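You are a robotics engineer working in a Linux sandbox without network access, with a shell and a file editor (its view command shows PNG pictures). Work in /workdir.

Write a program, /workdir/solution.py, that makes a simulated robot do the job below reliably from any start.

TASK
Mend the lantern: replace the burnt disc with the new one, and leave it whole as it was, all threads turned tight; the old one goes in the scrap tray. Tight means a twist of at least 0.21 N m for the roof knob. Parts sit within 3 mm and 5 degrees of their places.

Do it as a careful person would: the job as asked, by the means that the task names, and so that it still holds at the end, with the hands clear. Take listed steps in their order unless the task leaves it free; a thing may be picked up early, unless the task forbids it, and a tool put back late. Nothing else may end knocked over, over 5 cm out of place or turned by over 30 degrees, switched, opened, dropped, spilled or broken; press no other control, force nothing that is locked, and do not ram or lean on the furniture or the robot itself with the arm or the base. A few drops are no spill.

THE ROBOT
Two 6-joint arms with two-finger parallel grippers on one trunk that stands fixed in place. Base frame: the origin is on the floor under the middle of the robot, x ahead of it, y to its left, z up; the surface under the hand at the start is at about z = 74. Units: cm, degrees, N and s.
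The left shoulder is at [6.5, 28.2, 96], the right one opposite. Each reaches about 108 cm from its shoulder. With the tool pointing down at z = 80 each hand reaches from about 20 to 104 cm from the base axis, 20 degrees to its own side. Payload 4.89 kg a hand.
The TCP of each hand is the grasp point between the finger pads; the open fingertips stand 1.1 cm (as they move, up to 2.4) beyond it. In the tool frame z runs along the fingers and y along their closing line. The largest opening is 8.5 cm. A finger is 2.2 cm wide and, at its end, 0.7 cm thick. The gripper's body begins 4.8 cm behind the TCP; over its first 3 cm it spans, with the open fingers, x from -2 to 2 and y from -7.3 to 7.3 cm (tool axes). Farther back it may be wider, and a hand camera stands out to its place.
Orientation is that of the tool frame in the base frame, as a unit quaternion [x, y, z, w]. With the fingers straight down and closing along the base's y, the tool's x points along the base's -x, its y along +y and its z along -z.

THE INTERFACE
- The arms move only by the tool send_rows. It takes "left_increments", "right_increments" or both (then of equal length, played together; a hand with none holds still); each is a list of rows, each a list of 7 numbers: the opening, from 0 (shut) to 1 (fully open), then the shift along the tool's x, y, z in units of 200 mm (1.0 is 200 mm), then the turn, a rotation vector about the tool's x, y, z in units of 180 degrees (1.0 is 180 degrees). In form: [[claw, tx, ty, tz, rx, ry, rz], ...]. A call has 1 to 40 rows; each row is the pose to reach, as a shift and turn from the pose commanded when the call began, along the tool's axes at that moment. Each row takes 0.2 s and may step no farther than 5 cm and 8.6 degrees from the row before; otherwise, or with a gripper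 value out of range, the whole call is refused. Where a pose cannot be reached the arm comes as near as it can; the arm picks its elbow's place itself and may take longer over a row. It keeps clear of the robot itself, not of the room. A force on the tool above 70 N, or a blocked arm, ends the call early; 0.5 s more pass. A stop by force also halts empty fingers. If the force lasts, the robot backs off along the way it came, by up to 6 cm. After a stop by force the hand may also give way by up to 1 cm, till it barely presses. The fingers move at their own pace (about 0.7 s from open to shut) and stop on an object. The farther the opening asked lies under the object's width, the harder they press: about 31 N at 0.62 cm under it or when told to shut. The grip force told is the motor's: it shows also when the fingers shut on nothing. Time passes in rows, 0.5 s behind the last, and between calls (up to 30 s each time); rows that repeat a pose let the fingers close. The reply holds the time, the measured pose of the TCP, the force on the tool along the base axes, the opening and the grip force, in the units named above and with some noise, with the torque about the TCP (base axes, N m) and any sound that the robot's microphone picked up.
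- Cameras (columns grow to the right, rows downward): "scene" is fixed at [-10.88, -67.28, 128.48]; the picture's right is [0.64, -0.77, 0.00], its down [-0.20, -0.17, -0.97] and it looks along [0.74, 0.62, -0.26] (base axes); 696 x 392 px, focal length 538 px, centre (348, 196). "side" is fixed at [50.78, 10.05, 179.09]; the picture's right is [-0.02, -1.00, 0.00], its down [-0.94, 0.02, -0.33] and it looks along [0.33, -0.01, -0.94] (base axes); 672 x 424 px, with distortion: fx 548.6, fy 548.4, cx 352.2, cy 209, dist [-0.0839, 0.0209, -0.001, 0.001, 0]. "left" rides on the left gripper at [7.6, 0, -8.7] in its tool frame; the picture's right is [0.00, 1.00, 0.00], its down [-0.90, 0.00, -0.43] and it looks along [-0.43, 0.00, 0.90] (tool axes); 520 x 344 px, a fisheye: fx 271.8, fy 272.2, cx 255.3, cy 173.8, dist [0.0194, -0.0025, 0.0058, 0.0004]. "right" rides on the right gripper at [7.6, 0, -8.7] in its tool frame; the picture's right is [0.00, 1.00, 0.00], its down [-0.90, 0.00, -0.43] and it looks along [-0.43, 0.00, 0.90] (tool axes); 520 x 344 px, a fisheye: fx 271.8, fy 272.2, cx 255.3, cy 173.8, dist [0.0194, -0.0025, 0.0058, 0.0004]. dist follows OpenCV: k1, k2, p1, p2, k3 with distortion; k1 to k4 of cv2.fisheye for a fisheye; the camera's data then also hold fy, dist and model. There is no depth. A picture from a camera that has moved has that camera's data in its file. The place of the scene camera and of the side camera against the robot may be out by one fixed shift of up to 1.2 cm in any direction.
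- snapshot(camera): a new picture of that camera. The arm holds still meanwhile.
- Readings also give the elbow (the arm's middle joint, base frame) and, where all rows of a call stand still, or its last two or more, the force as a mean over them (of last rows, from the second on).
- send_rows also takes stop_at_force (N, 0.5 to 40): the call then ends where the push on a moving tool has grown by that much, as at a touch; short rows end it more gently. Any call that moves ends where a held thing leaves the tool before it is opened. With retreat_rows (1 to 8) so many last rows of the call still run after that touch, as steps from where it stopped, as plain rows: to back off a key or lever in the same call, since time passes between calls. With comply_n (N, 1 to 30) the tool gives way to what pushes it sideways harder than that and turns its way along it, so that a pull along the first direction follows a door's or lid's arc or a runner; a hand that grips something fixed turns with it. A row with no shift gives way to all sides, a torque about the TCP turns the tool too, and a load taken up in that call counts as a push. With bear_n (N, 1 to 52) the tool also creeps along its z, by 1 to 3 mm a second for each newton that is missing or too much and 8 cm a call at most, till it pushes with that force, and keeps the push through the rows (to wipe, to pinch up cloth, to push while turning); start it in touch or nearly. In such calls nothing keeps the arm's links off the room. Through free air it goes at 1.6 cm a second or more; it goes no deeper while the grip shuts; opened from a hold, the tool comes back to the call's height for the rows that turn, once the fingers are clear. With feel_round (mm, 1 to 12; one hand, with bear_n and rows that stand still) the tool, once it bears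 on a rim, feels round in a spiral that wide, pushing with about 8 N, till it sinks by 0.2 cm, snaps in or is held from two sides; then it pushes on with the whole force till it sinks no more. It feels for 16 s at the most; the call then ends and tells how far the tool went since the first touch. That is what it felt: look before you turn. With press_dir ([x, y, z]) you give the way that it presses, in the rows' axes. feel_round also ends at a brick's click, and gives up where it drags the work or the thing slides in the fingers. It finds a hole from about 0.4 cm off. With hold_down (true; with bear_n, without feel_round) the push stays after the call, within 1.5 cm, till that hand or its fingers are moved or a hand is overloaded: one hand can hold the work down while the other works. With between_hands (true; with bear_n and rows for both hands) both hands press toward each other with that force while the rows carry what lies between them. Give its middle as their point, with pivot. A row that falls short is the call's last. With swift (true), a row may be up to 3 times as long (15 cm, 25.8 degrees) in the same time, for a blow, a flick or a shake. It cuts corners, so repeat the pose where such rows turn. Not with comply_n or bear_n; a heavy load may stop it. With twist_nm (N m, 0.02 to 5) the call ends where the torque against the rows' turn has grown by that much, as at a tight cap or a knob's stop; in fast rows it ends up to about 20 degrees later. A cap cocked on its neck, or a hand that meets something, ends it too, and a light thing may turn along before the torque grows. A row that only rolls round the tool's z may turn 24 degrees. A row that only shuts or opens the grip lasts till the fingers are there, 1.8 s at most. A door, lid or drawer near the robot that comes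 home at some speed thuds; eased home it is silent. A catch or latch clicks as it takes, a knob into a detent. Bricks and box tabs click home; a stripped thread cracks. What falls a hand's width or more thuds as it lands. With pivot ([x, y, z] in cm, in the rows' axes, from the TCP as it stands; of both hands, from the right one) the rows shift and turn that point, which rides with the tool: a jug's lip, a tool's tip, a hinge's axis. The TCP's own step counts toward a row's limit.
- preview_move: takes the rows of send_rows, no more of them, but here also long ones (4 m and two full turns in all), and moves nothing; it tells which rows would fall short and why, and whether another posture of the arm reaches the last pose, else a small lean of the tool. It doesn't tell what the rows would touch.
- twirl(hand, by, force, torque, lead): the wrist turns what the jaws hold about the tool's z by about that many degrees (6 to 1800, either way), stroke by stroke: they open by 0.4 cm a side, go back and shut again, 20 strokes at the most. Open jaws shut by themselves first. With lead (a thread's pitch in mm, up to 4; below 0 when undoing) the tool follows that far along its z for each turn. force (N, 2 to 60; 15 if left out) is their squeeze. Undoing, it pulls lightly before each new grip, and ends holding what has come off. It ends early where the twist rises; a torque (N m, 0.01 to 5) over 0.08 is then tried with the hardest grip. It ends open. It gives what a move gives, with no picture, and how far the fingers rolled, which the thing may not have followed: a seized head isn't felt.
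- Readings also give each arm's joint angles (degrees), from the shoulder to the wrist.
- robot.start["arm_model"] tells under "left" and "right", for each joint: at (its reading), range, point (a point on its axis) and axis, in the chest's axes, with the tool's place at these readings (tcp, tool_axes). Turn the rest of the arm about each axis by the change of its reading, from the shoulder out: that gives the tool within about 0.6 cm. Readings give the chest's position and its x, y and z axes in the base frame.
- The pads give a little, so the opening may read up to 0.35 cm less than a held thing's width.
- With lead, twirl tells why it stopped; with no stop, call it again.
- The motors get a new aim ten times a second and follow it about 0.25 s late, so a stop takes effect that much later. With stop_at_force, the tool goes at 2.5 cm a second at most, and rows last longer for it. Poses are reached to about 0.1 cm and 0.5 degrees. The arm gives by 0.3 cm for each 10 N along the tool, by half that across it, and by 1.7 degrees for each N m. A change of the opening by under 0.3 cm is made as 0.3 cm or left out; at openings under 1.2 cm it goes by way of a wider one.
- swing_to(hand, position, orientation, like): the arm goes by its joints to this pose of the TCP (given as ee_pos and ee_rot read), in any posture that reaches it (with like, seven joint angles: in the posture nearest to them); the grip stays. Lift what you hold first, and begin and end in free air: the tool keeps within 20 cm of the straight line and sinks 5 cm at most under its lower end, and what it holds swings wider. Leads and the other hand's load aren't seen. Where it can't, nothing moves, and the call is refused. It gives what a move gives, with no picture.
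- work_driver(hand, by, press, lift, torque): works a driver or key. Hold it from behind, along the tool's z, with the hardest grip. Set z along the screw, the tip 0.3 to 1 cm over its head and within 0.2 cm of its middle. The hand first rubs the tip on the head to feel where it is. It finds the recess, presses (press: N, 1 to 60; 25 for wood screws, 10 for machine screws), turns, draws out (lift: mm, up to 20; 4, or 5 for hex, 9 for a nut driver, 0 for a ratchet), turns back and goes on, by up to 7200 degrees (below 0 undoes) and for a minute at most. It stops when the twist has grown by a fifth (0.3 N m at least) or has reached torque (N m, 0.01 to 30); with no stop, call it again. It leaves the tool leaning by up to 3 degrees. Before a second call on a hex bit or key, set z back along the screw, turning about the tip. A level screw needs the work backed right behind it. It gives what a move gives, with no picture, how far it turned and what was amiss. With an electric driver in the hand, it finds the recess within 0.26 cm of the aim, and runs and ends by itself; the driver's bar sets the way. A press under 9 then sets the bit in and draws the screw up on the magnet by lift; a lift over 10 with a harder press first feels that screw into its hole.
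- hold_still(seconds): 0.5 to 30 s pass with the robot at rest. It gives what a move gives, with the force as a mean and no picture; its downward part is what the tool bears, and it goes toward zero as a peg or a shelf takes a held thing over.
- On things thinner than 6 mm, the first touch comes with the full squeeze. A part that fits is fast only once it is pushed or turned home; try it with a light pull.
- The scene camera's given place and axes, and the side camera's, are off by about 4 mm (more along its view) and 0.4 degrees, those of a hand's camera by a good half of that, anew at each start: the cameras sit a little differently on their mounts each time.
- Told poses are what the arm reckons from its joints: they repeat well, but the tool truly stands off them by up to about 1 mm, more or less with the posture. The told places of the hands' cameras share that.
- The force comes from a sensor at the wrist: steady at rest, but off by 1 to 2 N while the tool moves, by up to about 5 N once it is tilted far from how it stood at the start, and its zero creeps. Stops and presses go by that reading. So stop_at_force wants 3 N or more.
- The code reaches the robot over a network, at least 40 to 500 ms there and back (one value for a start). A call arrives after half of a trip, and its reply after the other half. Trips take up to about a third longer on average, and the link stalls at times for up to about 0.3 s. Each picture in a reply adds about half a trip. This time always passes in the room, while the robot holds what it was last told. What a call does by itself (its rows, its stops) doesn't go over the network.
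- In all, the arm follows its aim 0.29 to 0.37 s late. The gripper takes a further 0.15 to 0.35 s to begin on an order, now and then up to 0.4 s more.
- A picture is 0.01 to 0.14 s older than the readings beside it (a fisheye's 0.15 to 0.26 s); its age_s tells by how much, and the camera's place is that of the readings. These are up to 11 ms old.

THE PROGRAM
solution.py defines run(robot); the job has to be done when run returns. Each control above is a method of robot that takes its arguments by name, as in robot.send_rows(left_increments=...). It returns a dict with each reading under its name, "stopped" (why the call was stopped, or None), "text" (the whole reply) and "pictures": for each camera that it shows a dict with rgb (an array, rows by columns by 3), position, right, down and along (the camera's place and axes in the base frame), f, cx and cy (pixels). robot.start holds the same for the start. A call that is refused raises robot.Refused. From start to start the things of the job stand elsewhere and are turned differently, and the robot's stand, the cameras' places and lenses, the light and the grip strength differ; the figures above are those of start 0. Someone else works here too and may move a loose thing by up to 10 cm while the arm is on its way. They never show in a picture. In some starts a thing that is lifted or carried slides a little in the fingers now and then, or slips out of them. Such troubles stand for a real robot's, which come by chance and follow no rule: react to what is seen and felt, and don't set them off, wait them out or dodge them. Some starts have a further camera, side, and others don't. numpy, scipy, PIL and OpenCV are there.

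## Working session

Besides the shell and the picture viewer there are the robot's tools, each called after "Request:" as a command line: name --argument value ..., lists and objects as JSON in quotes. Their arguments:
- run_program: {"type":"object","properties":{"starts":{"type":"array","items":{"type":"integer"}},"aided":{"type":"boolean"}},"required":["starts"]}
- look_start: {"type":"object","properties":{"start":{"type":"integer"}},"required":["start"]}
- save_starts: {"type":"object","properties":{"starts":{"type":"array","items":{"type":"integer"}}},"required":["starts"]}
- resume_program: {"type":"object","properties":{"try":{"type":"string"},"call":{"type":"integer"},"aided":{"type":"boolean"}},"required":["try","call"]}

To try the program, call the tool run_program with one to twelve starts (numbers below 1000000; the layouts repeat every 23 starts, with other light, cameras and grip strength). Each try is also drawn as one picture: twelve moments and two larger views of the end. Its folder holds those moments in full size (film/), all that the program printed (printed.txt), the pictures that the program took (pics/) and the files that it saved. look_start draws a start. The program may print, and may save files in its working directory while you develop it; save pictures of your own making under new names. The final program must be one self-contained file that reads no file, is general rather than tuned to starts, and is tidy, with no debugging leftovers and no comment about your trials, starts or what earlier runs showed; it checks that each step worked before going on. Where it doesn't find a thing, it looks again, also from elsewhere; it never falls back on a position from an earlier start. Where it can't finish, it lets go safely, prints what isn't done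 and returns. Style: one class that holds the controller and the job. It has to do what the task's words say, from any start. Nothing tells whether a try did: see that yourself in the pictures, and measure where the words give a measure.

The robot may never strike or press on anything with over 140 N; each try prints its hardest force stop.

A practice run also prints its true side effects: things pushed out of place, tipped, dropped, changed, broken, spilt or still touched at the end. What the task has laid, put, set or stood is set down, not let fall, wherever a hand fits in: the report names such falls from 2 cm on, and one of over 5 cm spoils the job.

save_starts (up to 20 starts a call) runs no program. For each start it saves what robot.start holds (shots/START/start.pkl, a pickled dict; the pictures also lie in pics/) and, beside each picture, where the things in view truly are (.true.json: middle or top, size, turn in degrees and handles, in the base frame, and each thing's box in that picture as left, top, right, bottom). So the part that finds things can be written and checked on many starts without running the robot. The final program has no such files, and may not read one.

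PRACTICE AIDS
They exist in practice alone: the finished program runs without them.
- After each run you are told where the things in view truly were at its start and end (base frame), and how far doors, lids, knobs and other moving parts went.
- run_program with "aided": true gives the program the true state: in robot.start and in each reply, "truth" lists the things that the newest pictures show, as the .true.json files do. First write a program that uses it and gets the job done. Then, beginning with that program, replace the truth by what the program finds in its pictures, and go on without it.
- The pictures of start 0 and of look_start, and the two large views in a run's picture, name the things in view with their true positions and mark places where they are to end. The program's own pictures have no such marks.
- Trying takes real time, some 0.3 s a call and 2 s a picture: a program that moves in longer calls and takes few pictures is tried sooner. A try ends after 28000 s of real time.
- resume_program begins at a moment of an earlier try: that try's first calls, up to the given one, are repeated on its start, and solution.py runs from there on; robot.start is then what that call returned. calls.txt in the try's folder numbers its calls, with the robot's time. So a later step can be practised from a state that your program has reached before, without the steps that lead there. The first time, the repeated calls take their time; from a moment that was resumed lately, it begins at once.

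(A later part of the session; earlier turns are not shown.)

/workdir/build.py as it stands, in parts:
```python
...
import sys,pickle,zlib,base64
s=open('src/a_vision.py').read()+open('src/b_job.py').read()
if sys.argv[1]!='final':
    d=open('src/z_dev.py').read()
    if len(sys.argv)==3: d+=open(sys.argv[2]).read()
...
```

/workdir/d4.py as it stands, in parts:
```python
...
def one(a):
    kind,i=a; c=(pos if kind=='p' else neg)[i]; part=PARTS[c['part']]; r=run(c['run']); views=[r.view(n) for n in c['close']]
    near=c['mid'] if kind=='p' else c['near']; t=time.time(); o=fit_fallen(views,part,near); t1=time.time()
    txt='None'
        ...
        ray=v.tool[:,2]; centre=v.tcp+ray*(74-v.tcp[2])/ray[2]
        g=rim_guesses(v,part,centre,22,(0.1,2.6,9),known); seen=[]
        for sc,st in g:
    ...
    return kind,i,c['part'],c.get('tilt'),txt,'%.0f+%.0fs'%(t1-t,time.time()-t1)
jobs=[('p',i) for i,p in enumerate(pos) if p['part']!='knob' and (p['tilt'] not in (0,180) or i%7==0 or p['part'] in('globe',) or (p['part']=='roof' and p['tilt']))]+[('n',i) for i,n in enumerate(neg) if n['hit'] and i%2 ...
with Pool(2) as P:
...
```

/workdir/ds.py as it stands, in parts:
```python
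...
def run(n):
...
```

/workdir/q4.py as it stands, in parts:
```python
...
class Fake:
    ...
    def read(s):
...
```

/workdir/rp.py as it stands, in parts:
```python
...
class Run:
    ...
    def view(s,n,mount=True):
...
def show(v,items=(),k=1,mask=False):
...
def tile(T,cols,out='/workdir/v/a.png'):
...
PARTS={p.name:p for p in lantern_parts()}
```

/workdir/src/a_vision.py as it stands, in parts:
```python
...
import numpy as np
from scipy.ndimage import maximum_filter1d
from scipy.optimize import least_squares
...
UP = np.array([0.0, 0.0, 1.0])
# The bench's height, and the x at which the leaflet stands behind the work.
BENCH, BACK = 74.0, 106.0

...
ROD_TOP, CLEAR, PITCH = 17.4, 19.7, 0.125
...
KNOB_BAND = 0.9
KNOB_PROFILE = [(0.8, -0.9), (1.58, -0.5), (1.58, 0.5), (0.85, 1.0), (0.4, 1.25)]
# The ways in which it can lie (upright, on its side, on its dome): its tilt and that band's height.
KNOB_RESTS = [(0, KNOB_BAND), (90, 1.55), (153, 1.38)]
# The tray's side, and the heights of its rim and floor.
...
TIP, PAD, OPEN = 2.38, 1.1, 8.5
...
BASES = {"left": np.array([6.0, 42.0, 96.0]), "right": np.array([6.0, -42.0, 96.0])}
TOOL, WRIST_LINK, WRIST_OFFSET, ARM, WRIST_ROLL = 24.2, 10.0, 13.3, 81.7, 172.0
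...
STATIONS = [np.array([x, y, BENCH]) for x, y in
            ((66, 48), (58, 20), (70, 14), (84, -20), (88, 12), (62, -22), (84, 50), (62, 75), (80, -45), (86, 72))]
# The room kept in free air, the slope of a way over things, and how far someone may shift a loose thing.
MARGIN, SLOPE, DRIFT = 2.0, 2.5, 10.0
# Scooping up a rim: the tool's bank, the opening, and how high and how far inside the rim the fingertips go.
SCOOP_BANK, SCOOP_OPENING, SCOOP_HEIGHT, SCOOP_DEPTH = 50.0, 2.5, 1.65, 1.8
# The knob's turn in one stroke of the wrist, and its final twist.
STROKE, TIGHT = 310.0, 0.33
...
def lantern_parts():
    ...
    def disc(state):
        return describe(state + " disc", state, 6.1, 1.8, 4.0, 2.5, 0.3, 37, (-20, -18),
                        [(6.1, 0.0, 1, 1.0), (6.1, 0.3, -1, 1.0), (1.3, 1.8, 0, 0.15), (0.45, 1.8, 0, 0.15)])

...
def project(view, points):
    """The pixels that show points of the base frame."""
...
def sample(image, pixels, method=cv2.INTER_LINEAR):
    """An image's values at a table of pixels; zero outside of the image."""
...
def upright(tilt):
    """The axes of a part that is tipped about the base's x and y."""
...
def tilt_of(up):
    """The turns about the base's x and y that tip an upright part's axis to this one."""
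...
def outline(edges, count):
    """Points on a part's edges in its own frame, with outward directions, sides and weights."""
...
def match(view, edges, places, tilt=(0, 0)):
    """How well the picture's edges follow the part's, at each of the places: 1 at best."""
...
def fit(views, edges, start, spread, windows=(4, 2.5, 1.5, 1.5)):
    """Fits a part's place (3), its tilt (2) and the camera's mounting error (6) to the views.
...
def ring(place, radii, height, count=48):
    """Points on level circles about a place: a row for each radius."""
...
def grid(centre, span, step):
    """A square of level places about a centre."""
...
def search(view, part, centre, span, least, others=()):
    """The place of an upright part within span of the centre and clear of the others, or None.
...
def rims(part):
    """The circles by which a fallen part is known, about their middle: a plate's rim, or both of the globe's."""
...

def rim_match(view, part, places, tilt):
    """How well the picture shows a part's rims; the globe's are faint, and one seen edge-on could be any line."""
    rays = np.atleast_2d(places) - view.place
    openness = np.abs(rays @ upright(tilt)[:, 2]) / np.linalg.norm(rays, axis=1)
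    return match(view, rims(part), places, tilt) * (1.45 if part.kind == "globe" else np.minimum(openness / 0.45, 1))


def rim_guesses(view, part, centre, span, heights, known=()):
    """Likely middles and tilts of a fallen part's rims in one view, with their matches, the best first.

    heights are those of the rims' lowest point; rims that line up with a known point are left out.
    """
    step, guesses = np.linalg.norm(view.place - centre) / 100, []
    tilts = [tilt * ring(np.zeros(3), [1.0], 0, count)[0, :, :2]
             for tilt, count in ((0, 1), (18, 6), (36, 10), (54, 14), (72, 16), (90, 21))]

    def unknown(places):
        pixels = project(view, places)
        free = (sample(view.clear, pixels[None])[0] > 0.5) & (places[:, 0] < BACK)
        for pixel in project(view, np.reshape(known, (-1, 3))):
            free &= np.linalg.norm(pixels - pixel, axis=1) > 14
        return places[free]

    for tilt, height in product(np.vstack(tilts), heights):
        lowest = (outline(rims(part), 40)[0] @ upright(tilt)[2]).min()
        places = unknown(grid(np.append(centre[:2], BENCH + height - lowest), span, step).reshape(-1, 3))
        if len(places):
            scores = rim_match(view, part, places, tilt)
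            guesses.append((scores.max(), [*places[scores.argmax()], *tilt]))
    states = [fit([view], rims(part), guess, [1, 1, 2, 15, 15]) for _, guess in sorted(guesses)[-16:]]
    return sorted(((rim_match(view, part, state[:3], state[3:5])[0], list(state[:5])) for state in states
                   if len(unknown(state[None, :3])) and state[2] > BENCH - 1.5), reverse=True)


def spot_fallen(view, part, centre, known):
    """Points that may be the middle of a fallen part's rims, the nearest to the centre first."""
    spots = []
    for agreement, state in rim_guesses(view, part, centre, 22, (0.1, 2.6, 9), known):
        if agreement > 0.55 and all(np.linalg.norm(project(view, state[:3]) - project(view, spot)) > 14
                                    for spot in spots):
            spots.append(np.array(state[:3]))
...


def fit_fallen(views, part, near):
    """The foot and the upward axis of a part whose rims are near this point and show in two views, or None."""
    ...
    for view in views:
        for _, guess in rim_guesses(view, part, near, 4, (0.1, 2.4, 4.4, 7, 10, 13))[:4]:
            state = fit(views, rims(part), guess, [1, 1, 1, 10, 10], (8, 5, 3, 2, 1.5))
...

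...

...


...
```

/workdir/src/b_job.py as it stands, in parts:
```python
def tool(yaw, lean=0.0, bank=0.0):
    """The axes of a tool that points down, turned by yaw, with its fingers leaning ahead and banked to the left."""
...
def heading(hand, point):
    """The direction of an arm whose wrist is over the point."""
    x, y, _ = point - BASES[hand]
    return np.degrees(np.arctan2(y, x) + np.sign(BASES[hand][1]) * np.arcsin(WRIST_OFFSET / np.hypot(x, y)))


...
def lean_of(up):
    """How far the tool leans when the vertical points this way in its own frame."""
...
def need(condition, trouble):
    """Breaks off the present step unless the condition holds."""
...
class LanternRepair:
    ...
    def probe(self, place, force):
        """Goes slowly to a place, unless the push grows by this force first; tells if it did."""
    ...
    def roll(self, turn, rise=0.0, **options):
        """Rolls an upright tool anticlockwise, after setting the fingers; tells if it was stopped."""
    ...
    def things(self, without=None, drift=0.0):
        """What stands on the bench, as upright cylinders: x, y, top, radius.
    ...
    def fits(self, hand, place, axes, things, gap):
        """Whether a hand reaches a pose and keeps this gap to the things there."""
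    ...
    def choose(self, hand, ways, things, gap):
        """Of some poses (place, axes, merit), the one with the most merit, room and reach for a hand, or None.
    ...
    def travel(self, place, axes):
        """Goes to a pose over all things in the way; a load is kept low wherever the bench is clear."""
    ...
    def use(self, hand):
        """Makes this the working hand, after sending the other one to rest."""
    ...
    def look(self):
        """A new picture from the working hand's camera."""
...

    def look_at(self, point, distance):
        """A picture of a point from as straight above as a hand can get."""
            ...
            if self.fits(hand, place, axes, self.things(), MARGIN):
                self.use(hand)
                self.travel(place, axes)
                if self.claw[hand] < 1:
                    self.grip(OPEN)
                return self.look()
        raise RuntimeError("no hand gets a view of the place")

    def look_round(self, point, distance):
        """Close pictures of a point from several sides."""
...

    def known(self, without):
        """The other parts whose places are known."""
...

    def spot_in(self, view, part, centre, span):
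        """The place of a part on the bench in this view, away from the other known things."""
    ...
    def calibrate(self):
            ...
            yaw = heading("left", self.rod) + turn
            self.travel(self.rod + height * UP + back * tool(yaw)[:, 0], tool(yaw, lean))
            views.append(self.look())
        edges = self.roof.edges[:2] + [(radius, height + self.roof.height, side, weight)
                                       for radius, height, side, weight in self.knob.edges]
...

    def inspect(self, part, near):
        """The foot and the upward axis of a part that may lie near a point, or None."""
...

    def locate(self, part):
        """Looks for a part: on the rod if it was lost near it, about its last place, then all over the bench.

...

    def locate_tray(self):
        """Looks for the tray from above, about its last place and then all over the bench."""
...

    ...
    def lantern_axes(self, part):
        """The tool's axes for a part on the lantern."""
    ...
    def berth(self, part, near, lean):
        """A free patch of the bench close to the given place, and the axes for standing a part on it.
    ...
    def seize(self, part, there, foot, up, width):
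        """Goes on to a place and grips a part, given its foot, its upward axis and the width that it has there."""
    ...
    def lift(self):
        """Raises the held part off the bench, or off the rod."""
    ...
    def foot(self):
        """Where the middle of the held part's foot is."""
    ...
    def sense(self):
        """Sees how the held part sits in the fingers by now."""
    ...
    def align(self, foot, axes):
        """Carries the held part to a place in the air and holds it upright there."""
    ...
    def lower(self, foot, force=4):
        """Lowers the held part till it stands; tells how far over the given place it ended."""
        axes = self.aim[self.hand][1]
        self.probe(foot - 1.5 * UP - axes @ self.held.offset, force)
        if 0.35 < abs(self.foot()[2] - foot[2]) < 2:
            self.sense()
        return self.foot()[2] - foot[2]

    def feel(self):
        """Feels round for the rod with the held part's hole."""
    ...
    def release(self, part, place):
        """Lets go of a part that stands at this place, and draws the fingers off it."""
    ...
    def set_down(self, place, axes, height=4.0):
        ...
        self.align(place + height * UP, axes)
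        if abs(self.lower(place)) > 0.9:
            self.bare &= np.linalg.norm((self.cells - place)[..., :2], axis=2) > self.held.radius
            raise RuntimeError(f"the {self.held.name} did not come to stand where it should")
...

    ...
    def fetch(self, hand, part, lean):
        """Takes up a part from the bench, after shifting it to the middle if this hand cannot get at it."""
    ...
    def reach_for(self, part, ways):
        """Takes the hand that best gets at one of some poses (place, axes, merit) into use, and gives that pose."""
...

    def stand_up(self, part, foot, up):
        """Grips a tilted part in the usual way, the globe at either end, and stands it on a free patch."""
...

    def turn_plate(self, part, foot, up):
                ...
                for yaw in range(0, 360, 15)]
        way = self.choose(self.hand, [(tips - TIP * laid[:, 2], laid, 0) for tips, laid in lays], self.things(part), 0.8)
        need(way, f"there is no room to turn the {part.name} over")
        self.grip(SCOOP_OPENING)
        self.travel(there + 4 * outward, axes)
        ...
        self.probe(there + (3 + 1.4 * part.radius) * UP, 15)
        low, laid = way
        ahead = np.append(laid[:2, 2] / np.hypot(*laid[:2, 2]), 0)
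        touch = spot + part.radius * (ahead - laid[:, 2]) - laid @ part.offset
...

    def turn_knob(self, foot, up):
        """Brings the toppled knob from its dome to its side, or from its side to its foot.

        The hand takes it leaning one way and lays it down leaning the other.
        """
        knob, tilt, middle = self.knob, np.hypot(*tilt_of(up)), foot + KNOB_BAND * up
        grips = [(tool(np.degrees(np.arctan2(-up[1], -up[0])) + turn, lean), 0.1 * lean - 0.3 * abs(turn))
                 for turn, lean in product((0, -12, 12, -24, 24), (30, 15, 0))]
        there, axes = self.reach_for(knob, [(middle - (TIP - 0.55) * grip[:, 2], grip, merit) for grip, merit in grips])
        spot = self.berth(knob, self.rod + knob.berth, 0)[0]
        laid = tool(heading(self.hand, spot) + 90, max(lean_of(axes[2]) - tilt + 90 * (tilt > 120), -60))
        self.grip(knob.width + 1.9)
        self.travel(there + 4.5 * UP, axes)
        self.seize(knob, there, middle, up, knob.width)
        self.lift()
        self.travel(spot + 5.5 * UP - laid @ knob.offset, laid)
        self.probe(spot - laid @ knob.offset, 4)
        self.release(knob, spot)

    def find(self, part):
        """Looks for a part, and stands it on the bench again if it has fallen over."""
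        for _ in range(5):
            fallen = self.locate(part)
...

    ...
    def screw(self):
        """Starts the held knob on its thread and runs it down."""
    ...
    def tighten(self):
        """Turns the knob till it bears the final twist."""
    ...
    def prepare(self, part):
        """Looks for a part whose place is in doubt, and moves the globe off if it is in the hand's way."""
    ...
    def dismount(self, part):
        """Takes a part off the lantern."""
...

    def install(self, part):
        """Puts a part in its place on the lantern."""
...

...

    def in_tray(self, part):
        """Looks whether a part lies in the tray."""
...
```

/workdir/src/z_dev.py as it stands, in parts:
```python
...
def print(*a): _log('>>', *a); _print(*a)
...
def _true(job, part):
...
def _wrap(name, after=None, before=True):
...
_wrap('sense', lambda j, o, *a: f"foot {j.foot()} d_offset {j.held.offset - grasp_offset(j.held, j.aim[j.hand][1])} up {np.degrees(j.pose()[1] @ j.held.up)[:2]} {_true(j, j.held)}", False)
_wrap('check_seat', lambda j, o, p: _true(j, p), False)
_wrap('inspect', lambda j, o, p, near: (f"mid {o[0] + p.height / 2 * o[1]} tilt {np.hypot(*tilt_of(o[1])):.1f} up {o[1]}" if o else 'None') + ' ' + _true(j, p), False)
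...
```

View /workdir/start0/pics/000_scene.png

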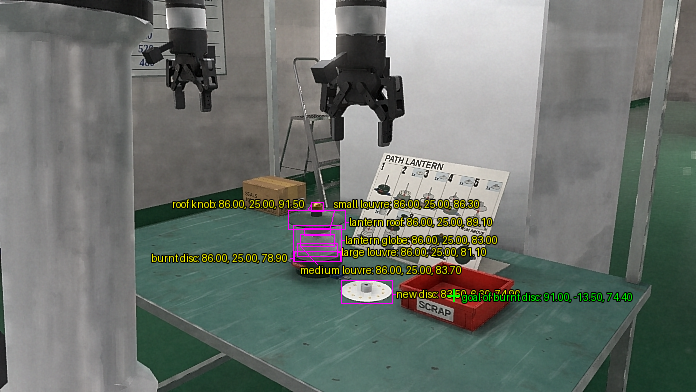

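```bash
cd /workdir && python3 - <<'EOF'
s=open('src/a_vision.py').read()
a=s.index('def rim_match'); b=s.index('def spot_fallen')
new='''def rim_match(view, part, places, tilt):
    """How well the picture shows a part's rims; the globe's are faint, and one seen edge-on could be any line."""
    scores = np.min([match(view, [rim], places, tilt) for rim in rims(part)], axis=0)
    rays = np.atleast_2d(places) - view.place
    openness = np.abs(rays @ upright(tilt)[:, 2]) / np.linalg.norm(rays, axis=1)
    return scores * (1.7 if part.kind == "globe" else np.minimum(openness / 0.45, 1))


def apart(view, guesses, crowd, count):
    """The best of some guesses (match, state), with no more than a crowd of them at one spot of the picture."""
    guesses, kept = sorted(guesses, reverse=True), []
    pixels = project(view, np.reshape([state[:3] for _, state in guesses], (-1, 3)))
    for number, pixel in enumerate(pixels):
        if len(kept) < count and np.sum(np.linalg.norm(pixels[kept] - pixel, axis=1) < 14) < crowd:
            kept.append(number)
    return [guesses[number] for number in kept]


def rim_guesses(view, part, centre, span, heights, known=()):
    """Likely middles and tilts of a fallen part's rims in one view, with their matches.

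    heights are those of the rims' lowest point; rims that line up with a known point are left out.
    """
    step, guesses = np.linalg.norm(view.place - centre) / 100, []
    tilts = [tilt * ring(np.zeros(3), [1.0], 0, count)[0, :, :2]
             for tilt, count in ((0, 1), (18, 6), (36, 10), (54, 14), (72, 16), (90, 21))]

    def unknown(places):
        pixels = project(view, places)
        free = (sample(view.clear, pixels) > 0.5) & (places[..., 0] < BACK) & (places[..., 2] > BENCH - 1.5)
        for pixel in project(view, np.reshape(known, (-1, 3))):
            free &= np.linalg.norm(pixels - pixel, axis=2) > 14
        return free

    for tilt, height in product(np.vstack(tilts), heights):
        lowest = (outline(rims(part), 40)[0] @ upright(tilt)[2]).min()
        places = grid(np.append(centre[:2], BENCH + height - lowest), span, step)
        free, scores = unknown(places), np.zeros(places.shape[:2])
        if free.any():
            scores[free] = rim_match(view, part, places[free], tilt)
        peaks = (scores == maximum_filter(scores, 9)) & (scores > 0.25)
        guesses += [(score, [*place, *tilt]) for score, place in zip(scores[peaks], places[peaks])]
    states = [fit([view], rims(part), guess, [1, 1, 2, 15, 15]) for _, guess in apart(view, guesses, 5, 40)]
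    return [(rim_match(view, part, state[:3], state[3:5])[0], list(state[:5]))
            for state in states if unknown(state[None, None, :3])]


'''
s=s[:a]+new+s[b:]
a=s.index('    spots = []\n    for agreement, state in rim_guesses'); b=s.index('def fit_fallen')
s=s[:a]+'''    guesses = apart(view, rim_guesses(view, part, centre, 22, (0.1, 2.6, 9), known), 1, 3)
    return sorted((np.array(state[:3]) for agreement, state in guesses if agreement > 0.55),
                  key=lambda spot: np.linalg.norm(spot - centre))


'''+s[b:]
s=s.replace('''        for _, guess in rim_guesses(view, part, near, 4, (0.1, 2.4, 4.4, 7, 10, 13))[:4]:''','''        for _, guess in apart(view, rim_guesses(view, part, near, 4, (0.1, 2.4, 4.4, 7, 10, 13)), 4, 6):''')
s=s.replace('from scipy.ndimage import maximum_filter1d','from scipy.ndimage import maximum_filter')
open('src/a_vision.py','w').write(s)
s=open('src/b_job.py').read().replace('maximum_filter1d','maximum_filter'); open('src/b_job.py','w').write(s)
s=open('d4.py').read().replace("g=rim_guesses(v,part,centre,22,(0.1,2.6,9),known)","g=sorted(rim_guesses(v,part,centre,22,(0.1,2.6,9),known))[::-1]")
s=s.replace("jobs=[('p',i)","jobs=[('p',int(i)) for i in sys.argv[1].split(',')]+[('n',int(i)) for i in sys.argv[2].split(',')] if len(sys.argv)>1 else [('p',i)")
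open('d4.py','w').write(s)
EOF
OMP_NUM_THREADS=1 timeout 570 python3 d4.py 1,6,7,12,25,33,40,47,49,66,71,81 12,20,104
```

```text
p 1 large louvre 33 tilt 32 err [ 0.19  0.15 -0.1 ] [0.71 0.94 0.85] | 0.88* 0.65* 0.61 0.58 12+15s
p 6 globe 90 tilt 90 err [-0.07  0.13  0.02] [0.66 0.82 0.79] | 0.78 0.68* 0.63 0.55 20+29s
p 7 small louvre 135 tilt 137 err [0.1  0.15 0.05] [0.97 0.89 0.3 ] | 0.88* 0.69 0.64 0.61 10+12s
p 12 small louvre 135 tilt 137 err [-0.01 -0.08  0.08] [0.27 0.96 0.92] | 0.66* 0.63 0.60 0.60 9+13s
p 25 globe 180 tilt 0 err [-0.02 -0.05  0.  ] [0.4  0.69 0.71] | 0.81 0.78 0.66 0.59 19+25s
p 33 roof 180 tilt 180 err [ 0. -0.  0.] [0.74 0.82 0.8 ] | 0.66* 0.62 0.53 0.53 10+12s
p 40 globe 90 tilt 90 err [ 0.03  0.02 -0.01] [0.69 0.88 0.73] | 0.73 0.72* 0.66 0.64 20+30s
p 47 roof 180 tilt 180 err [-0. -0. -0.] [0.85 0.77 0.81] | 0.63* 0.55 0.51 0.51 9+13s
p 49 globe 0 tilt 0 err [-0.11  0.04  0.02] [0.45 0.57 0.75] | 0.73* 0.57 0.53 0.49 17+34s
p 66 medium louvre 144 tilt 146 err [ 0.05 -0.11  0.11] [0.65 0.99 0.96] | 0.73* 0.66 0.63 0.60 11+14s
p 71 globe 0 tilt 0 err [0.03 0.12 0.01] [0.5  0.82 1.01] | 0.77* 0.73* 0.63 0.61 14+30s
p 81 globe 90 tilt 90 err [ 0.05 -0.03 -0.02] [0.49 0.78 0.83] | 0.63 0.54* 0.54 0.50* 19+33s
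```

```bash
cd /workdir && sed -n 328,341p runs/017_start46/dev.txt | cut -c1-220; echo; sed -n 325,362p runs/017_start48/dev.txt | cut -c1-240
```

```text
 342 1061.6 install(medium louvre) [left]
 342 1061.6   locate(medium louvre) [left]
 344 1067.0     grip(8.50) -> 
                search medium louvre near [66.06 51.95 74.  ] -> [66.04 51.96 74.01] [0.89] (0.3s)
 345 1067.0   locate(medium louvre) -> [66.04 51.96 74.  ] mounted False lost False TRUE [66.1, 51.9, 75.3] zc-h/2 74.00 yaw 170.0 tilt 0
 345 1067.0   fetch(left, medium louvre, 28) [left]
 345 1067.0     take(medium louvre, yaw12/lean28/bank-0) [left]
 347 1072.2         grip(4.20) -> 
                    search medium louvre near [66.04 51.96 74.  ] -> [66.09 51.97 74.03] [0.9] (0.0s)
 348 1072.2       hover(medium louvre, yaw12/lean28/bank-0, 4.20) -> [66.09 51.97 74.  ] mount  TRUE [66.1, 51.9, 75.3] zc-h/2 74.00 yaw 170.0 tilt 0
 349 1077.0       probe([65.36 51.81 77.82], 6) -> False at [65.36 51.82 77.81] F [0.7, -1.3, 1.7] Tz 0.11 w 4.25
 350 1078.5       grip(0) ->  at [65.36 51.82 77.8 ] F [0.7, -1.5, 1.5] Tz 0.12 w 0.0
>> the fingers did not get the medium louvre
 350 1078.5 recover() [left]

 308  970.0         grip(4.40) -> 
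                    search new disc near [ 60.92 -25.13  74.  ] -> [ 60.94 -25.05  74.02] [0.98] (0.0s)
 309  970.0       hover(new disc, yaw-6/lean37/bank0, 4.40) -> [ 60.94 -25.05  74.  ] mount  TRUE [60.9, -25.0, 74.9] zc-h/2 74.00 yaw 23.0 tilt 0
 310  974.9       probe([ 59.94 -24.94  77.01], 6) -> False at [ 59.94 -24.96  77.05] F [-0.8, 1.1, 0.5] Tz -0.12 w 4.43
 311  977.0       grip(0) ->  at [ 59.93 -24.96  77.03] F [-0.6, 1.0, 0.5] Tz -0.11 w 2.48
 312  981.1     probe([ 59.94 -24.94  81.01], 15) -> False at [ 59.95 -24.94  81.03] F [-0.6, 0.7, -0.9] Tz -0.09 w 2.39
 314  987.0   sense() -> foot [86.12 19.91 93.75] d_offset [-0.02  0.   -0.04] up [ 0.31 -0.13] TRUE [86.1, 19.9, 94.6] zc-h/2 93.70 yaw 17.0 tilt 1
 315  989.7     probe([85.03 20.08 79.47], 5) -> True at [85.1  20.01 94.36] F [-0.2, 0.0, -1.3] Tz -0.03 w 2.39
 315  989.7   lower([86.   19.98 78.  ], 5) -> 13.39 at [85.1  20.01 94.36] F [-0.2, 0.0, -1.3] Tz -0.03 w 2.39
      !316 send_rows  ['the left tool went since the first touch: [0.01, 0.07, -6.5]']
 316 1000.8   feel() -> None at [85.1  20.13 86.35] F [-0.5, 1.0, -1.0] Tz -0.09 w 2.39
 317 1006.2     probe([85.1  20.13 79.47], 5) -> True at [85.14 20.1  81.37] F [-0.9, 1.3, 0.7] Tz -0.16 w 2.39
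 318 1006.2     sense() -> foot [85.76 20.03 78.8 ] d_offset [ 0.04  0.   -0.59] up [ 1.11 -0.06] TRUE [86.1, 20.0, 78.9] zc-h/2 78.00 yaw 16.0 tilt 0
 318 1006.2   lower([86.07 20.03 78.  ], 5) -> 0.80 at [85.14 20.1  81.37] F [-0.9, 1.3, 0.7] Tz -0.16 w 2.39
      !319 send_rows  ['the left tool went since the first touch: [-0.05, -0.01, -0.11]']
 319 1024.1   feel() -> None at [85.09 20.07 81.25] F [0.1, 3.8, 7.4] Tz 0.01 w 2.39
 320 1025.5     probe([85.09 20.07 79.08], 5) -> True at [85.1  20.05 81.25] F [-0.2, 2.6, 0.5] Tz -0.05 w 2.39
 321 1025.5     sense() -> foot [85.74 19.97 78.79] d_offset [-0.06 -0.   -0.66] up [1.48 0.06] TRUE [85.9, 20.0, 78.9] zc-h/2 78.00 yaw 17.0 tilt 0
 321 1025.5   lower([85.67 20.   78.  ], 5) -> 0.79 at [85.1  20.05 81.25] F [-0.2, 2.6, 0.5] Tz -0.05 w 2.39
      !322 send_rows  ['the left tool went since the first touch: [0.18, 0.0, -0.11]']
 322 1043.5   feel() -> None at [85.29 20.05 81.14] F [-3.1, 3.0, 7.9] Tz -0.07 w 2.39
 323 1044.8     probe([85.29 20.05 78.96], 5) -> True at [85.29 20.04 81.15] F [-0.8, -0.3, 1.4] Tz 0.06 w 2.39
 324 1044.8     sense() -> foot [85.76 20.02 78.81] d_offset [ 0.01  0.   -0.85] up [ 1.27 -0.51] TRUE [86.1, 20.0, 78.9] zc-h/2 78.00 yaw 17.0 tilt 0
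 324 1044.8   lower([85.91 20.01 78.  ], 5) -> 0.81 at [85.29 20.04 81.15] F [-0.8, -0.3, 1.4] Tz 0.06 w 2.39
      !325 send_rows stopped in row 3 (left hand): it sank and bears again, or is held from two sides; the commanded pose is now the measured one ['the left tool went since the first touch: [-0.14, 0.04, -0.02]']
 325 1050.6   feel() -> None at [85.12 20.03 81.11] F [-0.7, -0.2, -0.6] Tz -0.01 w 2.39
>> the new disc does not go down to its seat
 325 1050.6 recover() [left]
 326 1059.3   probe([85.12 20.03 96.04], 15) -> False at [85.09 20.11 96.04] F [-0.5, 0.4, -1.5] Tz -0.07 w 2.39
 326 1059.3   set_down([ 61. -25.  74.], yaw-6/lean37/bank0) [left]
 328 1065.3     sense() -> foot [ 61.34 -25.05  77.03] d_offset [ 0.34 -0.    0.15] up [-1.12  0.46] TRUE [61.3, -25.0, 77.9] zc-h/2 77.00 yaw 16.0 tilt 1
 330 1067.0     sense() -> foot [ 60.97 -25.03  78.01] d_offset [0.31 0.   0.13] up [-0.95 -0.16] TRUE [61.0, -25.0, 78.9] zc-h/2 78.00 yaw 16.0 tilt 1
 331 1072.1       probe([ 60.17 -24.92  75.8 ], 4) -> True at [ 60.25 -24.94  77.36] F [-0.5, -0.4, 1.4] Tz 0.04 w 2.39
 331 1072.1     lower([ 61. -25.  74.]) -> 0.06 at [ 60.25 -24.94  77.36] F [-0.5, -0.4, 1.4] Tz 0.04 w 2.39
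 332 1073.5     grip(4.20) -> 
 333 1075.0 install(new disc) [left]
 333 1075.0   locate(new disc) [left]
 335 1080.4     grip(8.50) -> 
```

```bash
cd /workdir && cat > d5.py <<'EOF'
from ds import *
r=run('017_start48'); v=r.view(318); p=PARTS['new disc']
A=np.array([86.08,20.0,78.0]); B=np.array([85.76,20.03,78.8])
for q in (A,B): print(match(v,p.edges,q),[match(v,[e],q)[0].round(2) for e in p.edges])
for z in np.arange(77.6,79.3,.1):
    g=grid(np.array([86,20,z]),.6,.05).reshape(-1,3); s=match(v,p.edges,g); print(round(z,1),s.max().round(2),g[s.argmax()])
tile([show(v,[(p.edges,A,(0,0)),(p.edges,B,(0,0))],k=2)],1)
EOF
python3 d5.py
```

```text
[0.55] [np.float64(0.19), np.float64(0.91), np.float64(0.24), np.float64(0.32)]
[0.48] [np.float64(0.51), np.float64(0.87), np.float64(-0.14), np.float64(-0.48)]
77.6 0.3 [85.5  20.55 77.6 ]
77.7 0.31 [85.4 20.6 77.7]
77.8 0.42 [86.6  19.85 77.8 ]
77.9 0.51 [86.45 19.85 77.9 ]
78.0 0.56 [86.15 19.95 78.  ]
78.1 0.52 [85.85 19.95 78.1 ]
78.2 0.46 [85.6  20.05 78.2 ]
78.3 0.47 [86.6 19.4 78.3]
78.4 0.49 [86.5 19.4 78.4]
78.5 0.53 [86.35 20.35 78.5 ]
78.6 0.56 [86.1  19.85 78.6 ]
78.7 0.61 [86.   19.95 78.7 ]
78.8 0.6 [85.95 19.95 78.8 ]
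78.9 0.58 [85.75 19.95 78.9 ]
79.0 0.49 [85.65 19.95 79.  ]
79.1 0.44 [85.55 19.95 79.1 ]
79.2 0.32 [85.45 19.95 79.2 ]
79.3 0.26 [85.4  20.15 79.3 ]
```

View /workdir/v/a.png

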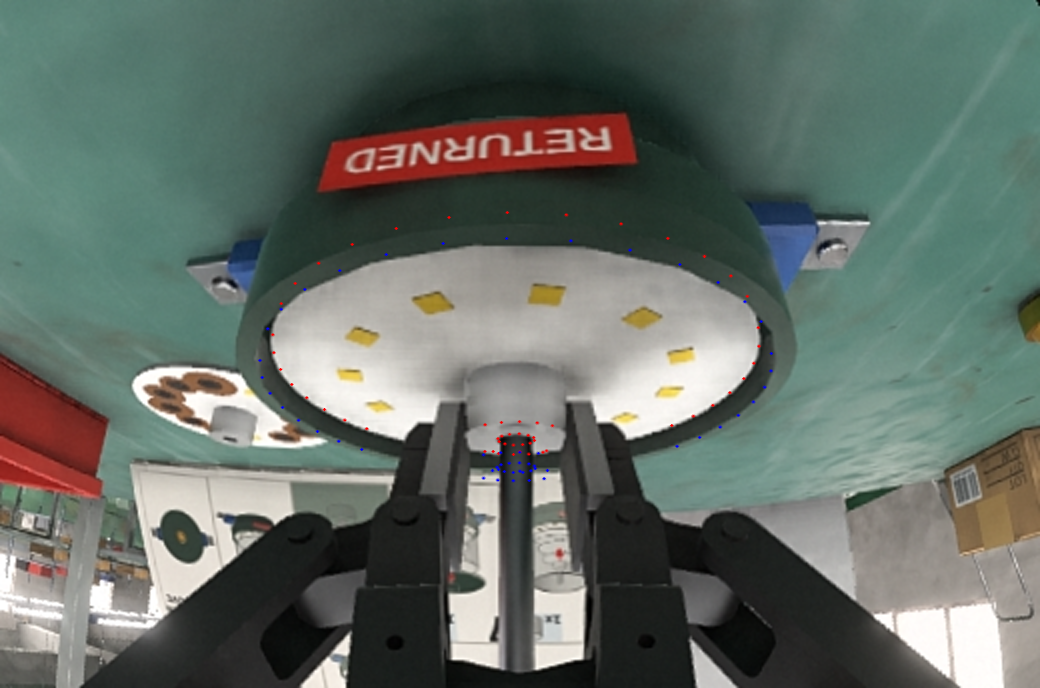

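```bash
cd /workdir && cat > d6.py <<'EOF'
from ds import *
for d in sorted(glob.glob('runs/01[2-7]_*')):
    try: r=Run(d.split('/')[-1])
    except Exception as e: continue
    cur=None
    for l in r.text.split('\n'):
        m=re.search(r'^\s*\d+\s+\S+ (install|remove|scrap)\((.*?)\)',l)
        if m: cur=m[2] if m[1]=='install' else None
        m=re.search(r'^\s*(\d+).*sense\(\) -> foot \[(.*?)\].*zc-h/2 (\S+)',l)
        if m and cur and cur!='knob':
            p=PARTS[cur]; foot=np.array(m[2].split(),float); seat=r.rod+p.seat*UP
            if np.linalg.norm(foot-seat)<2.2:
                v=r.view(int(m[1])); out=[]
                for dz in (0,-.4,-.6,-1):
                    s=search(v,p,seat+dz*UP,.6,.2); out.append(None if s is None else (float(match(v,p.edges,s)[0].round(2)),float(np.linalg.norm(s-seat-dz*UP).round(2))))
                print(d[5:],cur,'true dz %.2f'%(float(m[3])-seat[2]),'sense %.2f'%(foot[2]-seat[2]),out)
print('fingers off')
for nm in ('016_start24','016_start27','016_start30'):
    r=Run(nm)
    for l in r.text.split('\n'):
        m=re.search(r'^\s*(\d+).*check_seat\((.*?)\)',l)
        if m:
            p=PARTS[m[2]]; seat=r.rod+p.seat*UP; v=r.view(int(m[1])); out=[]
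            for dz in (0,-.4,-.6,-1):
                s=search(v,p,seat+dz*UP,.6,.2); out.append(None if s is None else (float(match(v,p.edges,s)[0].round(2)),float(np.linalg.norm(s-seat-dz*UP).round(2))))
            print(nm,p.name,out)
EOF
python3 d6.py
```

```text
013_start2 globe true dz 0.05 sense 0.06 [(0.52, 0.2), (0.44, 0.6), (0.37, 0.71), (0.32, 0.56)]
017_start48 new disc true dz 0.00 sense 0.80 [(0.55, 0.06), None, None, None]
017_start48 new disc true dz 0.00 sense 0.79 [(0.55, 0.05), None, None, None]
017_start48 new disc true dz 0.00 sense 0.81 [(0.55, 0.08), None, None, None]
017_start51 large louvre true dz 0.00 sense 0.06 [(0.64, 0.05), None, None, None]
fingers off
016_start24 new disc [(0.79, 0.09), (0.79, 0.42), (0.79, 0.56), (0.67, 0.57)]
016_start24 large louvre [(0.78, 0.07), (0.77, 0.36), (0.77, 0.53), (0.51, 0.66)]
016_start24 medium louvre [(0.65, 0.09), (0.66, 0.28), (0.66, 0.45), (0.45, 0.59)]
016_start24 small louvre [(0.76, 0.1), (0.76, 0.29), (0.77, 0.46), (0.21, 0.47)]
016_start24 globe [(0.65, 0.13), (0.65, 0.29), (0.57, 0.26), (0.51, 0.53)]
016_start24 roof [(0.77, 0.08), (0.66, 0.29), (0.66, 0.36), (0.35, 0.15)]
016_start24 knob [(0.91, 0.05), (0.9, 0.27), (0.9, 0.35), (0.78, 0.64)]
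016_start27 new disc [(0.81, 0.08), (0.81, 0.39), (0.81, 0.55), (0.66, 0.62)]
016_start27 large louvre [(0.81, 0.06), (0.81, 0.33), (0.81, 0.51), (0.49, 0.67)]
016_start27 medium louvre [(0.74, 0.08), (0.75, 0.29), (0.76, 0.46), (0.54, 0.62)]
016_start27 small louvre [(0.74, 0.09), (0.75, 0.29), (0.75, 0.47), (0.29, 0.49)]
016_start27 globe [(0.71, 0.14), (0.71, 0.33), (0.55, 0.23), (0.48, 0.5)]
016_start27 roof [(0.72, 0.04), (0.63, 0.22), (0.61, 0.29), (0.34, 0.24)]
016_start27 knob [(0.92, 0.04), (0.92, 0.27), (0.92, 0.34), (0.84, 0.81)]
016_start30 new disc [(0.8, 0.05), (0.8, 0.37), (0.8, 0.52), (0.64, 0.62)]
016_start30 large louvre [(0.8, 0.06), (0.8, 0.37), (0.81, 0.53), (0.57, 0.64)]
016_start30 medium louvre [(0.68, 0.12), (0.69, 0.33), (0.7, 0.5), (0.42, 0.66)]
016_start30 small louvre [(0.76, 0.05), (0.77, 0.34), (0.77, 0.51), None]
016_start30 globe [(0.67, 0.02), (0.63, 0.29), (0.57, 0.56), (0.49, 0.82)]
016_start30 roof [(0.79, 0.09), (0.7, 0.3), (0.69, 0.39), (0.36, 0.2)]
016_start30 knob [(0.93, 0.06), (0.92, 0.29), (0.92, 0.35), (0.82, 0.6)]
```

```bash
cd /workdir && cat > d7.py <<'EOF'
from ds import *
from collections import defaultdict
D=defaultdict(list)
for d in sorted(glob.glob('runs/01[1-7]_*/dev.txt')):
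    L=open(d).read().split('\n')
    for i,l in enumerate(L):
        m=re.search(r'check_seat\((.*?)\) -> TRUE (\[.*?\])',l); q=re.search(r'near \[(.*?)\] -> \[(.*?)\] \[(.*?)\]',L[i-1])
        if m and q:
            a,b=np.array(q[1].split(),float),np.array(q[2].split(),float); t=np.array(eval(m[2]))
            D[m[1]].append((float(q[3]),np.linalg.norm(a-b),np.hypot(t[0]-86,t[1]-round(t[1]/5)*5)))
for k,v in D.items():
    v=np.array(v); print(k,len(v),'match min',np.sort(v[:,0])[:3],'dist max',np.sort(v[:,1])[-3:],'true off max',np.sort(v[:,2])[-4:])
EOF
python3 d7.py
```

```text
new disc 30 match min [0.73 0.78 0.78] dist max [0.15 0.15 0.17] true off max [0.1  0.1  0.14 0.14]
large louvre 30 match min [0.73 0.75 0.77] dist max [0.11 0.12 0.15] true off max [0.1  0.14 0.14 0.14]
medium louvre 30 match min [0.59 0.61 0.62] dist max [0.14 0.15 0.16] true off max [0.1  0.1  0.14 0.14]
small louvre 28 match min [0.66 0.66 0.71] dist max [0.12 0.12 0.13] true off max [0.1  0.14 0.14 0.14]
globe 25 match min [0.44 0.54 0.56] dist max [0.25 0.32 0.38] true off max [0.14 0.14 0.14 0.14]
roof 25 match min [0.67 0.68 0.68] dist max [0.08 0.09 0.11] true off max [0.1  0.1  0.1  0.14]
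knob 23 match min [0.84 0.85 0.86] dist max [0.09 0.09 0.11] true off max [0. 0. 0. 0.]
```

```bash
cd /workdir && python3 - <<'EOF'
s=open('src/a_vision.py').read()
def rep(s,a,b,n=1):
    assert s.count(a)==n,(a,s.count(a)); return s.replace(a,b)
s=rep(s,'BENCH, BACK = 74.0, 106.0','BENCH, BACK = 74.0, 102.0')
s=rep(s,'''# The ways in which it can lie (upright, on its side, on its dome): its tilt and that band's height.
KNOB_RESTS = [(0, KNOB_BAND), (90, 1.55), (153, 1.38)]''','''# The ways in which it can lie (upright, on its side, its dome, its top): its tilt and that band's height.
KNOB_RESTS = [(0, KNOB_BAND), (90, 1.55), (153, 1.38), (180, 1.3)]''')
s=rep(s,'[(6.1, 0.0, 1, 1.0), (6.1, 0.3, -1, 1.0), (1.3','[(6.1, 0.3, -1, 1.0), (6.1, 0.0, 1, 1.0), (1.3')
s=rep(s,'if agreement > 0.55),','if agreement > 0.5),')
open('src/a_vision.py','w').write(s)

s=open('src/b_job.py').read()
s=rep(s,'np.arcsin(WRIST_OFFSET / np.hypot(x, y)))','np.arcsin(min(WRIST_OFFSET / np.hypot(x, y), 1)))')
s=rep(s,'''    return np.degrees(np.arctan2(y, x) + np.sign(BASES[hand][1]) * np.arcsin(min(WRIST_OFFSET / np.hypot(x, y), 1)))''',
'''    offset = np.arcsin(WRIST_OFFSET / max(np.hypot(x, y), WRIST_OFFSET))
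    return np.degrees(np.arctan2(y, x) + np.sign(BASES[hand][1]) * offset)''')
a=s.index('    def look_round'); b=s.index('    def known')
s=s[:a]+'''    def look_round(self, point, nearest):
        """Pictures of a point from several sides, as close as there is room for."""
        for distance, hand in product((nearest, nearest + 5, nearest + 10), BASES):
            sides = []
            for turns in ((-110, -70, -35), (110, 70, 35), (0,)):
                ways = [tool(heading(hand, point) + turn, lean) for turn, lean in product(turns, (15, 0, 30, 45))]
                sides += [axes for axes in ways
                          if self.fits(hand, point - distance * axes[:, 2], axes, self.things(), MARGIN)][:1]
            if len(sides) > 1:
                self.use(hand)
                return [self.look_from(point - distance * axes[:, 2], axes) for axes in sides]
        return []

'''+s[b:]
s=rep(s,'''                self.use(hand)
                self.travel(place, axes)
                if self.claw[hand] < 1:
                    self.grip(OPEN)
                return self.look()
''','''                self.use(hand)
                return self.look_from(place, axes)
''')
s=rep(s,'''    def look_at(self''','''    def look_from(self, place, axes):
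        """A picture from a pose, with the fingers out of the way."""
        self.travel(place, axes)
        if self.claw[self.hand] < 1:
            self.grip(OPEN)
        return self.look()

    def look_at(self''')
s=rep(s,'''            self.travel(self.rod + height * UP + back * tool(yaw)[:, 0], tool(yaw, lean))
            views.append(self.look())
''','''            views.append(self.look_from(self.rod + height * UP + back * tool(yaw)[:, 0], tool(yaw, lean)))
''')
a=s.index('    def locate(self'); b=s.index('    def locate_tray')
s=s[:a]+'''    def leads(self, part):
        """Points where a part may lie: in its seat, about its last place, then all over the bench."""
        last = np.append(part.place[:2], BENCH)
        if part is not self.knob and np.linalg.norm(last - self.rod) < NEARBY:
            yield self.rod + (part.seat + part.height / 2) * UP
        for point in [last] + sorted(STATIONS, key=lambda station: np.linalg.norm(station - last)):
            view = self.look_at(point, 27 if point is last else 36)
            place = self.spot_in(view, part, point, 30)
            if place is not None:
                yield place + part.height / 2 * UP
            if part is not self.knob:
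                middles = [other.place + height * UP for other in self.known(part) for height in (0, other.height)]
                yield from spot_fallen(view, part, point, middles + [self.rod + 5 * UP])

    def locate(self, part):
        """Looks for a part; gives its foot and its upward axis if it does not stand as it should."""
        seat = self.rod + part.seat * UP
        if part is not self.knob and not part.lost:
            place = self.spot_in(self.look_at(part.place, 27), part, part.place, 30)
            if place is not None:
                part.place = np.append(place[:2], BENCH)
                return None
        elif part is self.knob and np.linalg.norm((part.place - seat)[:2]) < NEARBY:
            if search(self.look_at(self.rod + 10 * UP, 17), part, seat, 0.6, 0.48) is not None:
                part.place, part.mounted, part.lost = seat, True, False
                return None
        pose = next(filter(None, (self.inspect(part, point) for point in self.leads(part))), None)
        need(pose, f"the {part.name} was not found")
        foot, up = pose
        middle = foot + part.height / 2 * up
        top = middle[2] + part.height / 2 * abs(up[2]) + part.radius * np.hypot(*up[:2])
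        part.mounted = up[2] > 0.999 and np.linalg.norm(foot - seat) < 0.5
        part.lost = not part.mounted and (up[2] < 0.999 or foot[2] > BENCH + 0.3)
        part.place = seat if part.mounted else np.append(middle[:2], top - part.height if part.lost else BENCH)
        return pose if part.lost else None

    def sits(self, part):
        """Looks from where the hand is whether a part is in its place on the lantern."""
        seat = self.rod + part.seat * UP
        seen = search(self.look(), part, seat, 0.6, 0.4)
        return seen is not None and np.linalg.norm(seen - seat) < 0.45

'''+s[b:]
s=rep(s,'''        self.probe(foot - 1.5 * UP - axes @ self.held.offset, force)
        if 0.35 < abs(self.foot()[2] - foot[2]) < 2:
            self.sense()
''','''        self.probe(foot - 1.5 * UP - axes @ self.held.offset, force)
''')
s=rep(s,'''        if abs(self.lower(place)) > 0.9:
''','''        if 0.35 < abs(self.lower(place)) < 2:
            self.sense()
        if abs(self.foot()[2] - place[2]) > 0.9:
''')
a=s.index('    def install(self'); b=s.index('    def in_tray')
s=s[:a]+'''    def thread(self, part):
        """Lowers the held part over the rod to its seat; one that slid in the fingers gets there early."""
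        self.align(self.rod + CLEAR * UP, self.lantern_axes(part))
        over = self.rod
        for _ in range(4):
            gap = self.lower(over + part.seat * UP, 5)
            if abs(gap) < 0.35 or abs(gap) < 2 and self.sits(part):
                return
            self.feel()
            over = np.append(self.foot()[:2], BENCH)
        raise RuntimeError(f"the {part.name} does not go down to its seat")

    def install(self, part):
        """Puts a part in its place on the lantern, and makes sure that it stays there with the fingers off."""
        self.prepare(part)
        if part.mounted:
            self.dismount(part)
        else:
            self.fetch("left", part, part.lean)
        if part is self.knob:
            self.screw()
            self.tighten()
        else:
            self.thread(part)
        part.mounted = True
        self.release(part, self.rod + part.seat * UP)
        part.lost = not self.sits(part)
        need(not part.lost, f"the {part.name} does not sit in its place")

'''+s[b:]
a=s.index('    def turn_knob'); b=s.index('    def find(self')
s=s[:a]+'''    def turn_knob(self, foot, up):
        """Brings the toppled knob from its top to its side, or from its side to its foot.

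        The hand takes it leaning one way and lays it down leaning the other.
        """
        knob, tilt, middle = self.knob, np.hypot(*tilt_of(up)), foot + KNOB_BAND * up
        grips = [tool(yaw, lean) for yaw, lean in product(range(0, 360, 10), (40, 30, 15, 0))]
        there, axes = self.reach_for(knob, [
            (middle - (TIP - 0.55) * grip[:, 2], grip, 0.1 * lean_of(grip[2]) - 15 * abs(up @ grip[:, 1]))
            for grip in grips if abs(up @ grip[:, 1]) < 0.4 and up[:2] @ grip[:2, 0] > -0.01])
        spot, lean = self.berth(knob, self.rod + knob.berth, 0)[0], lean_of(axes[2]) - tilt + 90 * (tilt > 120)
        lays = [tool(yaw, max(lean, -50)) for yaw in range(0, 360, 15)]
        laid = self.room_to_lay(knob, [(spot + KNOB_BAND * UP - (TIP - 0.55) * lay[:, 2], lay, 0) for lay in lays])[1]
        self.grip(knob.width + 1.9)
        self.travel(there + 4.5 * UP, axes)
        self.seize(knob, there, middle, up, knob.width)
        self.lift()
        self.travel(spot + 5.5 * UP - laid @ knob.offset, laid)
        self.probe(spot - laid @ knob.offset, 4)
        self.release(knob, spot)

'''+s[b:]
s=rep(s,'''        way = self.choose(self.hand, [(tips - TIP * laid[:, 2], laid, 0) for tips, laid in lays], self.things(part), 0.8)
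        need(way, f"there is no room to turn the {part.name} over")
''','''        low, laid = self.room_to_lay(part, [(tips - TIP * lay[:, 2], lay, 0) for tips, lay in lays])
''')
s=rep(s,'''        low, laid = way
''','')
s=rep(s,'''    def stand_up(self''','''    def room_to_lay(self, part, ways):
        """The best of some poses (place, axes, merit) for the working hand to lay a part down."""
        way = self.choose(self.hand, ways, self.things(part), 0.8)
        need(way, f"there is no room to turn the {part.name} over")
        return way

    def stand_up(self''')
open('src/b_job.py','w').write(s)
s=open('src/a_vision.py').read()
s=rep(s,'''MARGIN, SLOPE, DRIFT = 2.0, 2.5, 10.0
''','''MARGIN, SLOPE, DRIFT = 2.0, 2.5, 10.0
# A part that is lost this near to the rod may have stayed on the lantern.
NEARBY = 12.0
''')
open('src/a_vision.py','w').write(s)
s=open('src/z_dev.py').read()
s=rep(s,"_wrap('check_seat', lambda j, o, p: _true(j, p), False)","_wrap('sits', lambda j, o, p: f'{o} ' + _true(j, p), False)")
open('src/z_dev.py','w').write(s)
EOF
grep -c "roll(-310" runs/016_*/dev.txt | head -20; python3 q4.py | cut -c1-150
```

```text
runs/016_start14/dev.txt:6
runs/016_start23/dev.txt:6
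runs/016_start24/dev.txt:13
runs/016_start27/dev.txt:13
runs/016_start29/dev.txt:13
runs/016_start30/dev.txt:13
runs/016_start31/dev.txt:13
runs/016_start32/dev.txt:13
runs/016_start33/dev.txt:13
runs/016_start36/dev.txt:13
runs/016_start38/dev.txt:13
runs/016_start39/dev.txt:13
knob 90 [ -8. -10.] left min spare/body/load [ 3.95  2.03 -0.17] 110 0.2s
roof 180 [-6. 17.] left min spare/body/load [-0.07  1.98 -9.02] 153 0.2s
globe 20 [13. 13.] left min spare/body/load [ 1.23  7.68 -0.25] 96 0.1s
medium louvre 80 [18. -2.] left min spare/body/load [ 1.07  4.28 -0.06] 139 0.1s
burnt disc 25 [12. 14.] left min spare/body/load [ 3.95  1.14 -0.25] 97 0.1s
knob 153 [-19.   2.] left min spare/body/load [ 3.61  2.37 -0.09] 107 0.2s
roof 180 [-12.  14.] left min spare/body/load [-0.07  1.98 -9.02] 153 0.2s
burnt disc 180 [ 1. 19.] left min spare/body/load [ 3.46  2.08 -8.76] 151 0.2s
knob 153 [-6. 10.] left min spare/body/load [ 3.95  2.37 -0.1 ] 102 0.2s
roof 150 [ 2. 16.] left min spare/body/load [-3.82  1.98 -9.02] 145 0.1s
globe 20 [ 5. 15.] left min spare/body/load [ 3.95  7.68 -0.25] 93 0.1s
medium louvre 150 [15. -5.] left min spare/body/load [ 3.43  2.23 -5.5 ] 93 0.1s
globe 20 [17. -5.] left min spare/body/load [ 3.72  7.68 -0.25] 92 0.1s
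burnt disc 80 [14. 12.] left min spare/body/load [ 3.95  2.08 -8.19] 127 0.1s
knob 90 [11. -2.] FAIL no hand gets at the fallen knob [-0.1  -0.99 -0.  ]
roof 25 [16. -4.] left min spare/body/load [-4.23  4.95 -0.25] 113 0.1s
large louvre 80 [-2. 17.] left min spare/body/load [ 3.95  2.14 -6.16] 110 0.2s
burnt disc 150 [18.  5.] left min spare/body/load [ 3.46  2.08 -7.96] 133 0.2s
knob 90 [17.  3.] FAIL no hand gets at the fallen knob [-1.   -0.06  0.  ]
globe 90 [18.  8.] left min spare/body/load [-5.32  7.68 -0.25] 104 0.1s
medium louvre 80 [17. -3.] FAIL no hand gets at the fallen medium louvre [ 0.98 -0.05  0.17]
burnt disc 180 [12. 12.] left min spare/body/load [ 0.93  2.08 -8.29] 140 0.2s
burnt disc 180 [10. 14.] left min spare/body/load [ 1.93  2.08 -8.26] 142 0.2s
```

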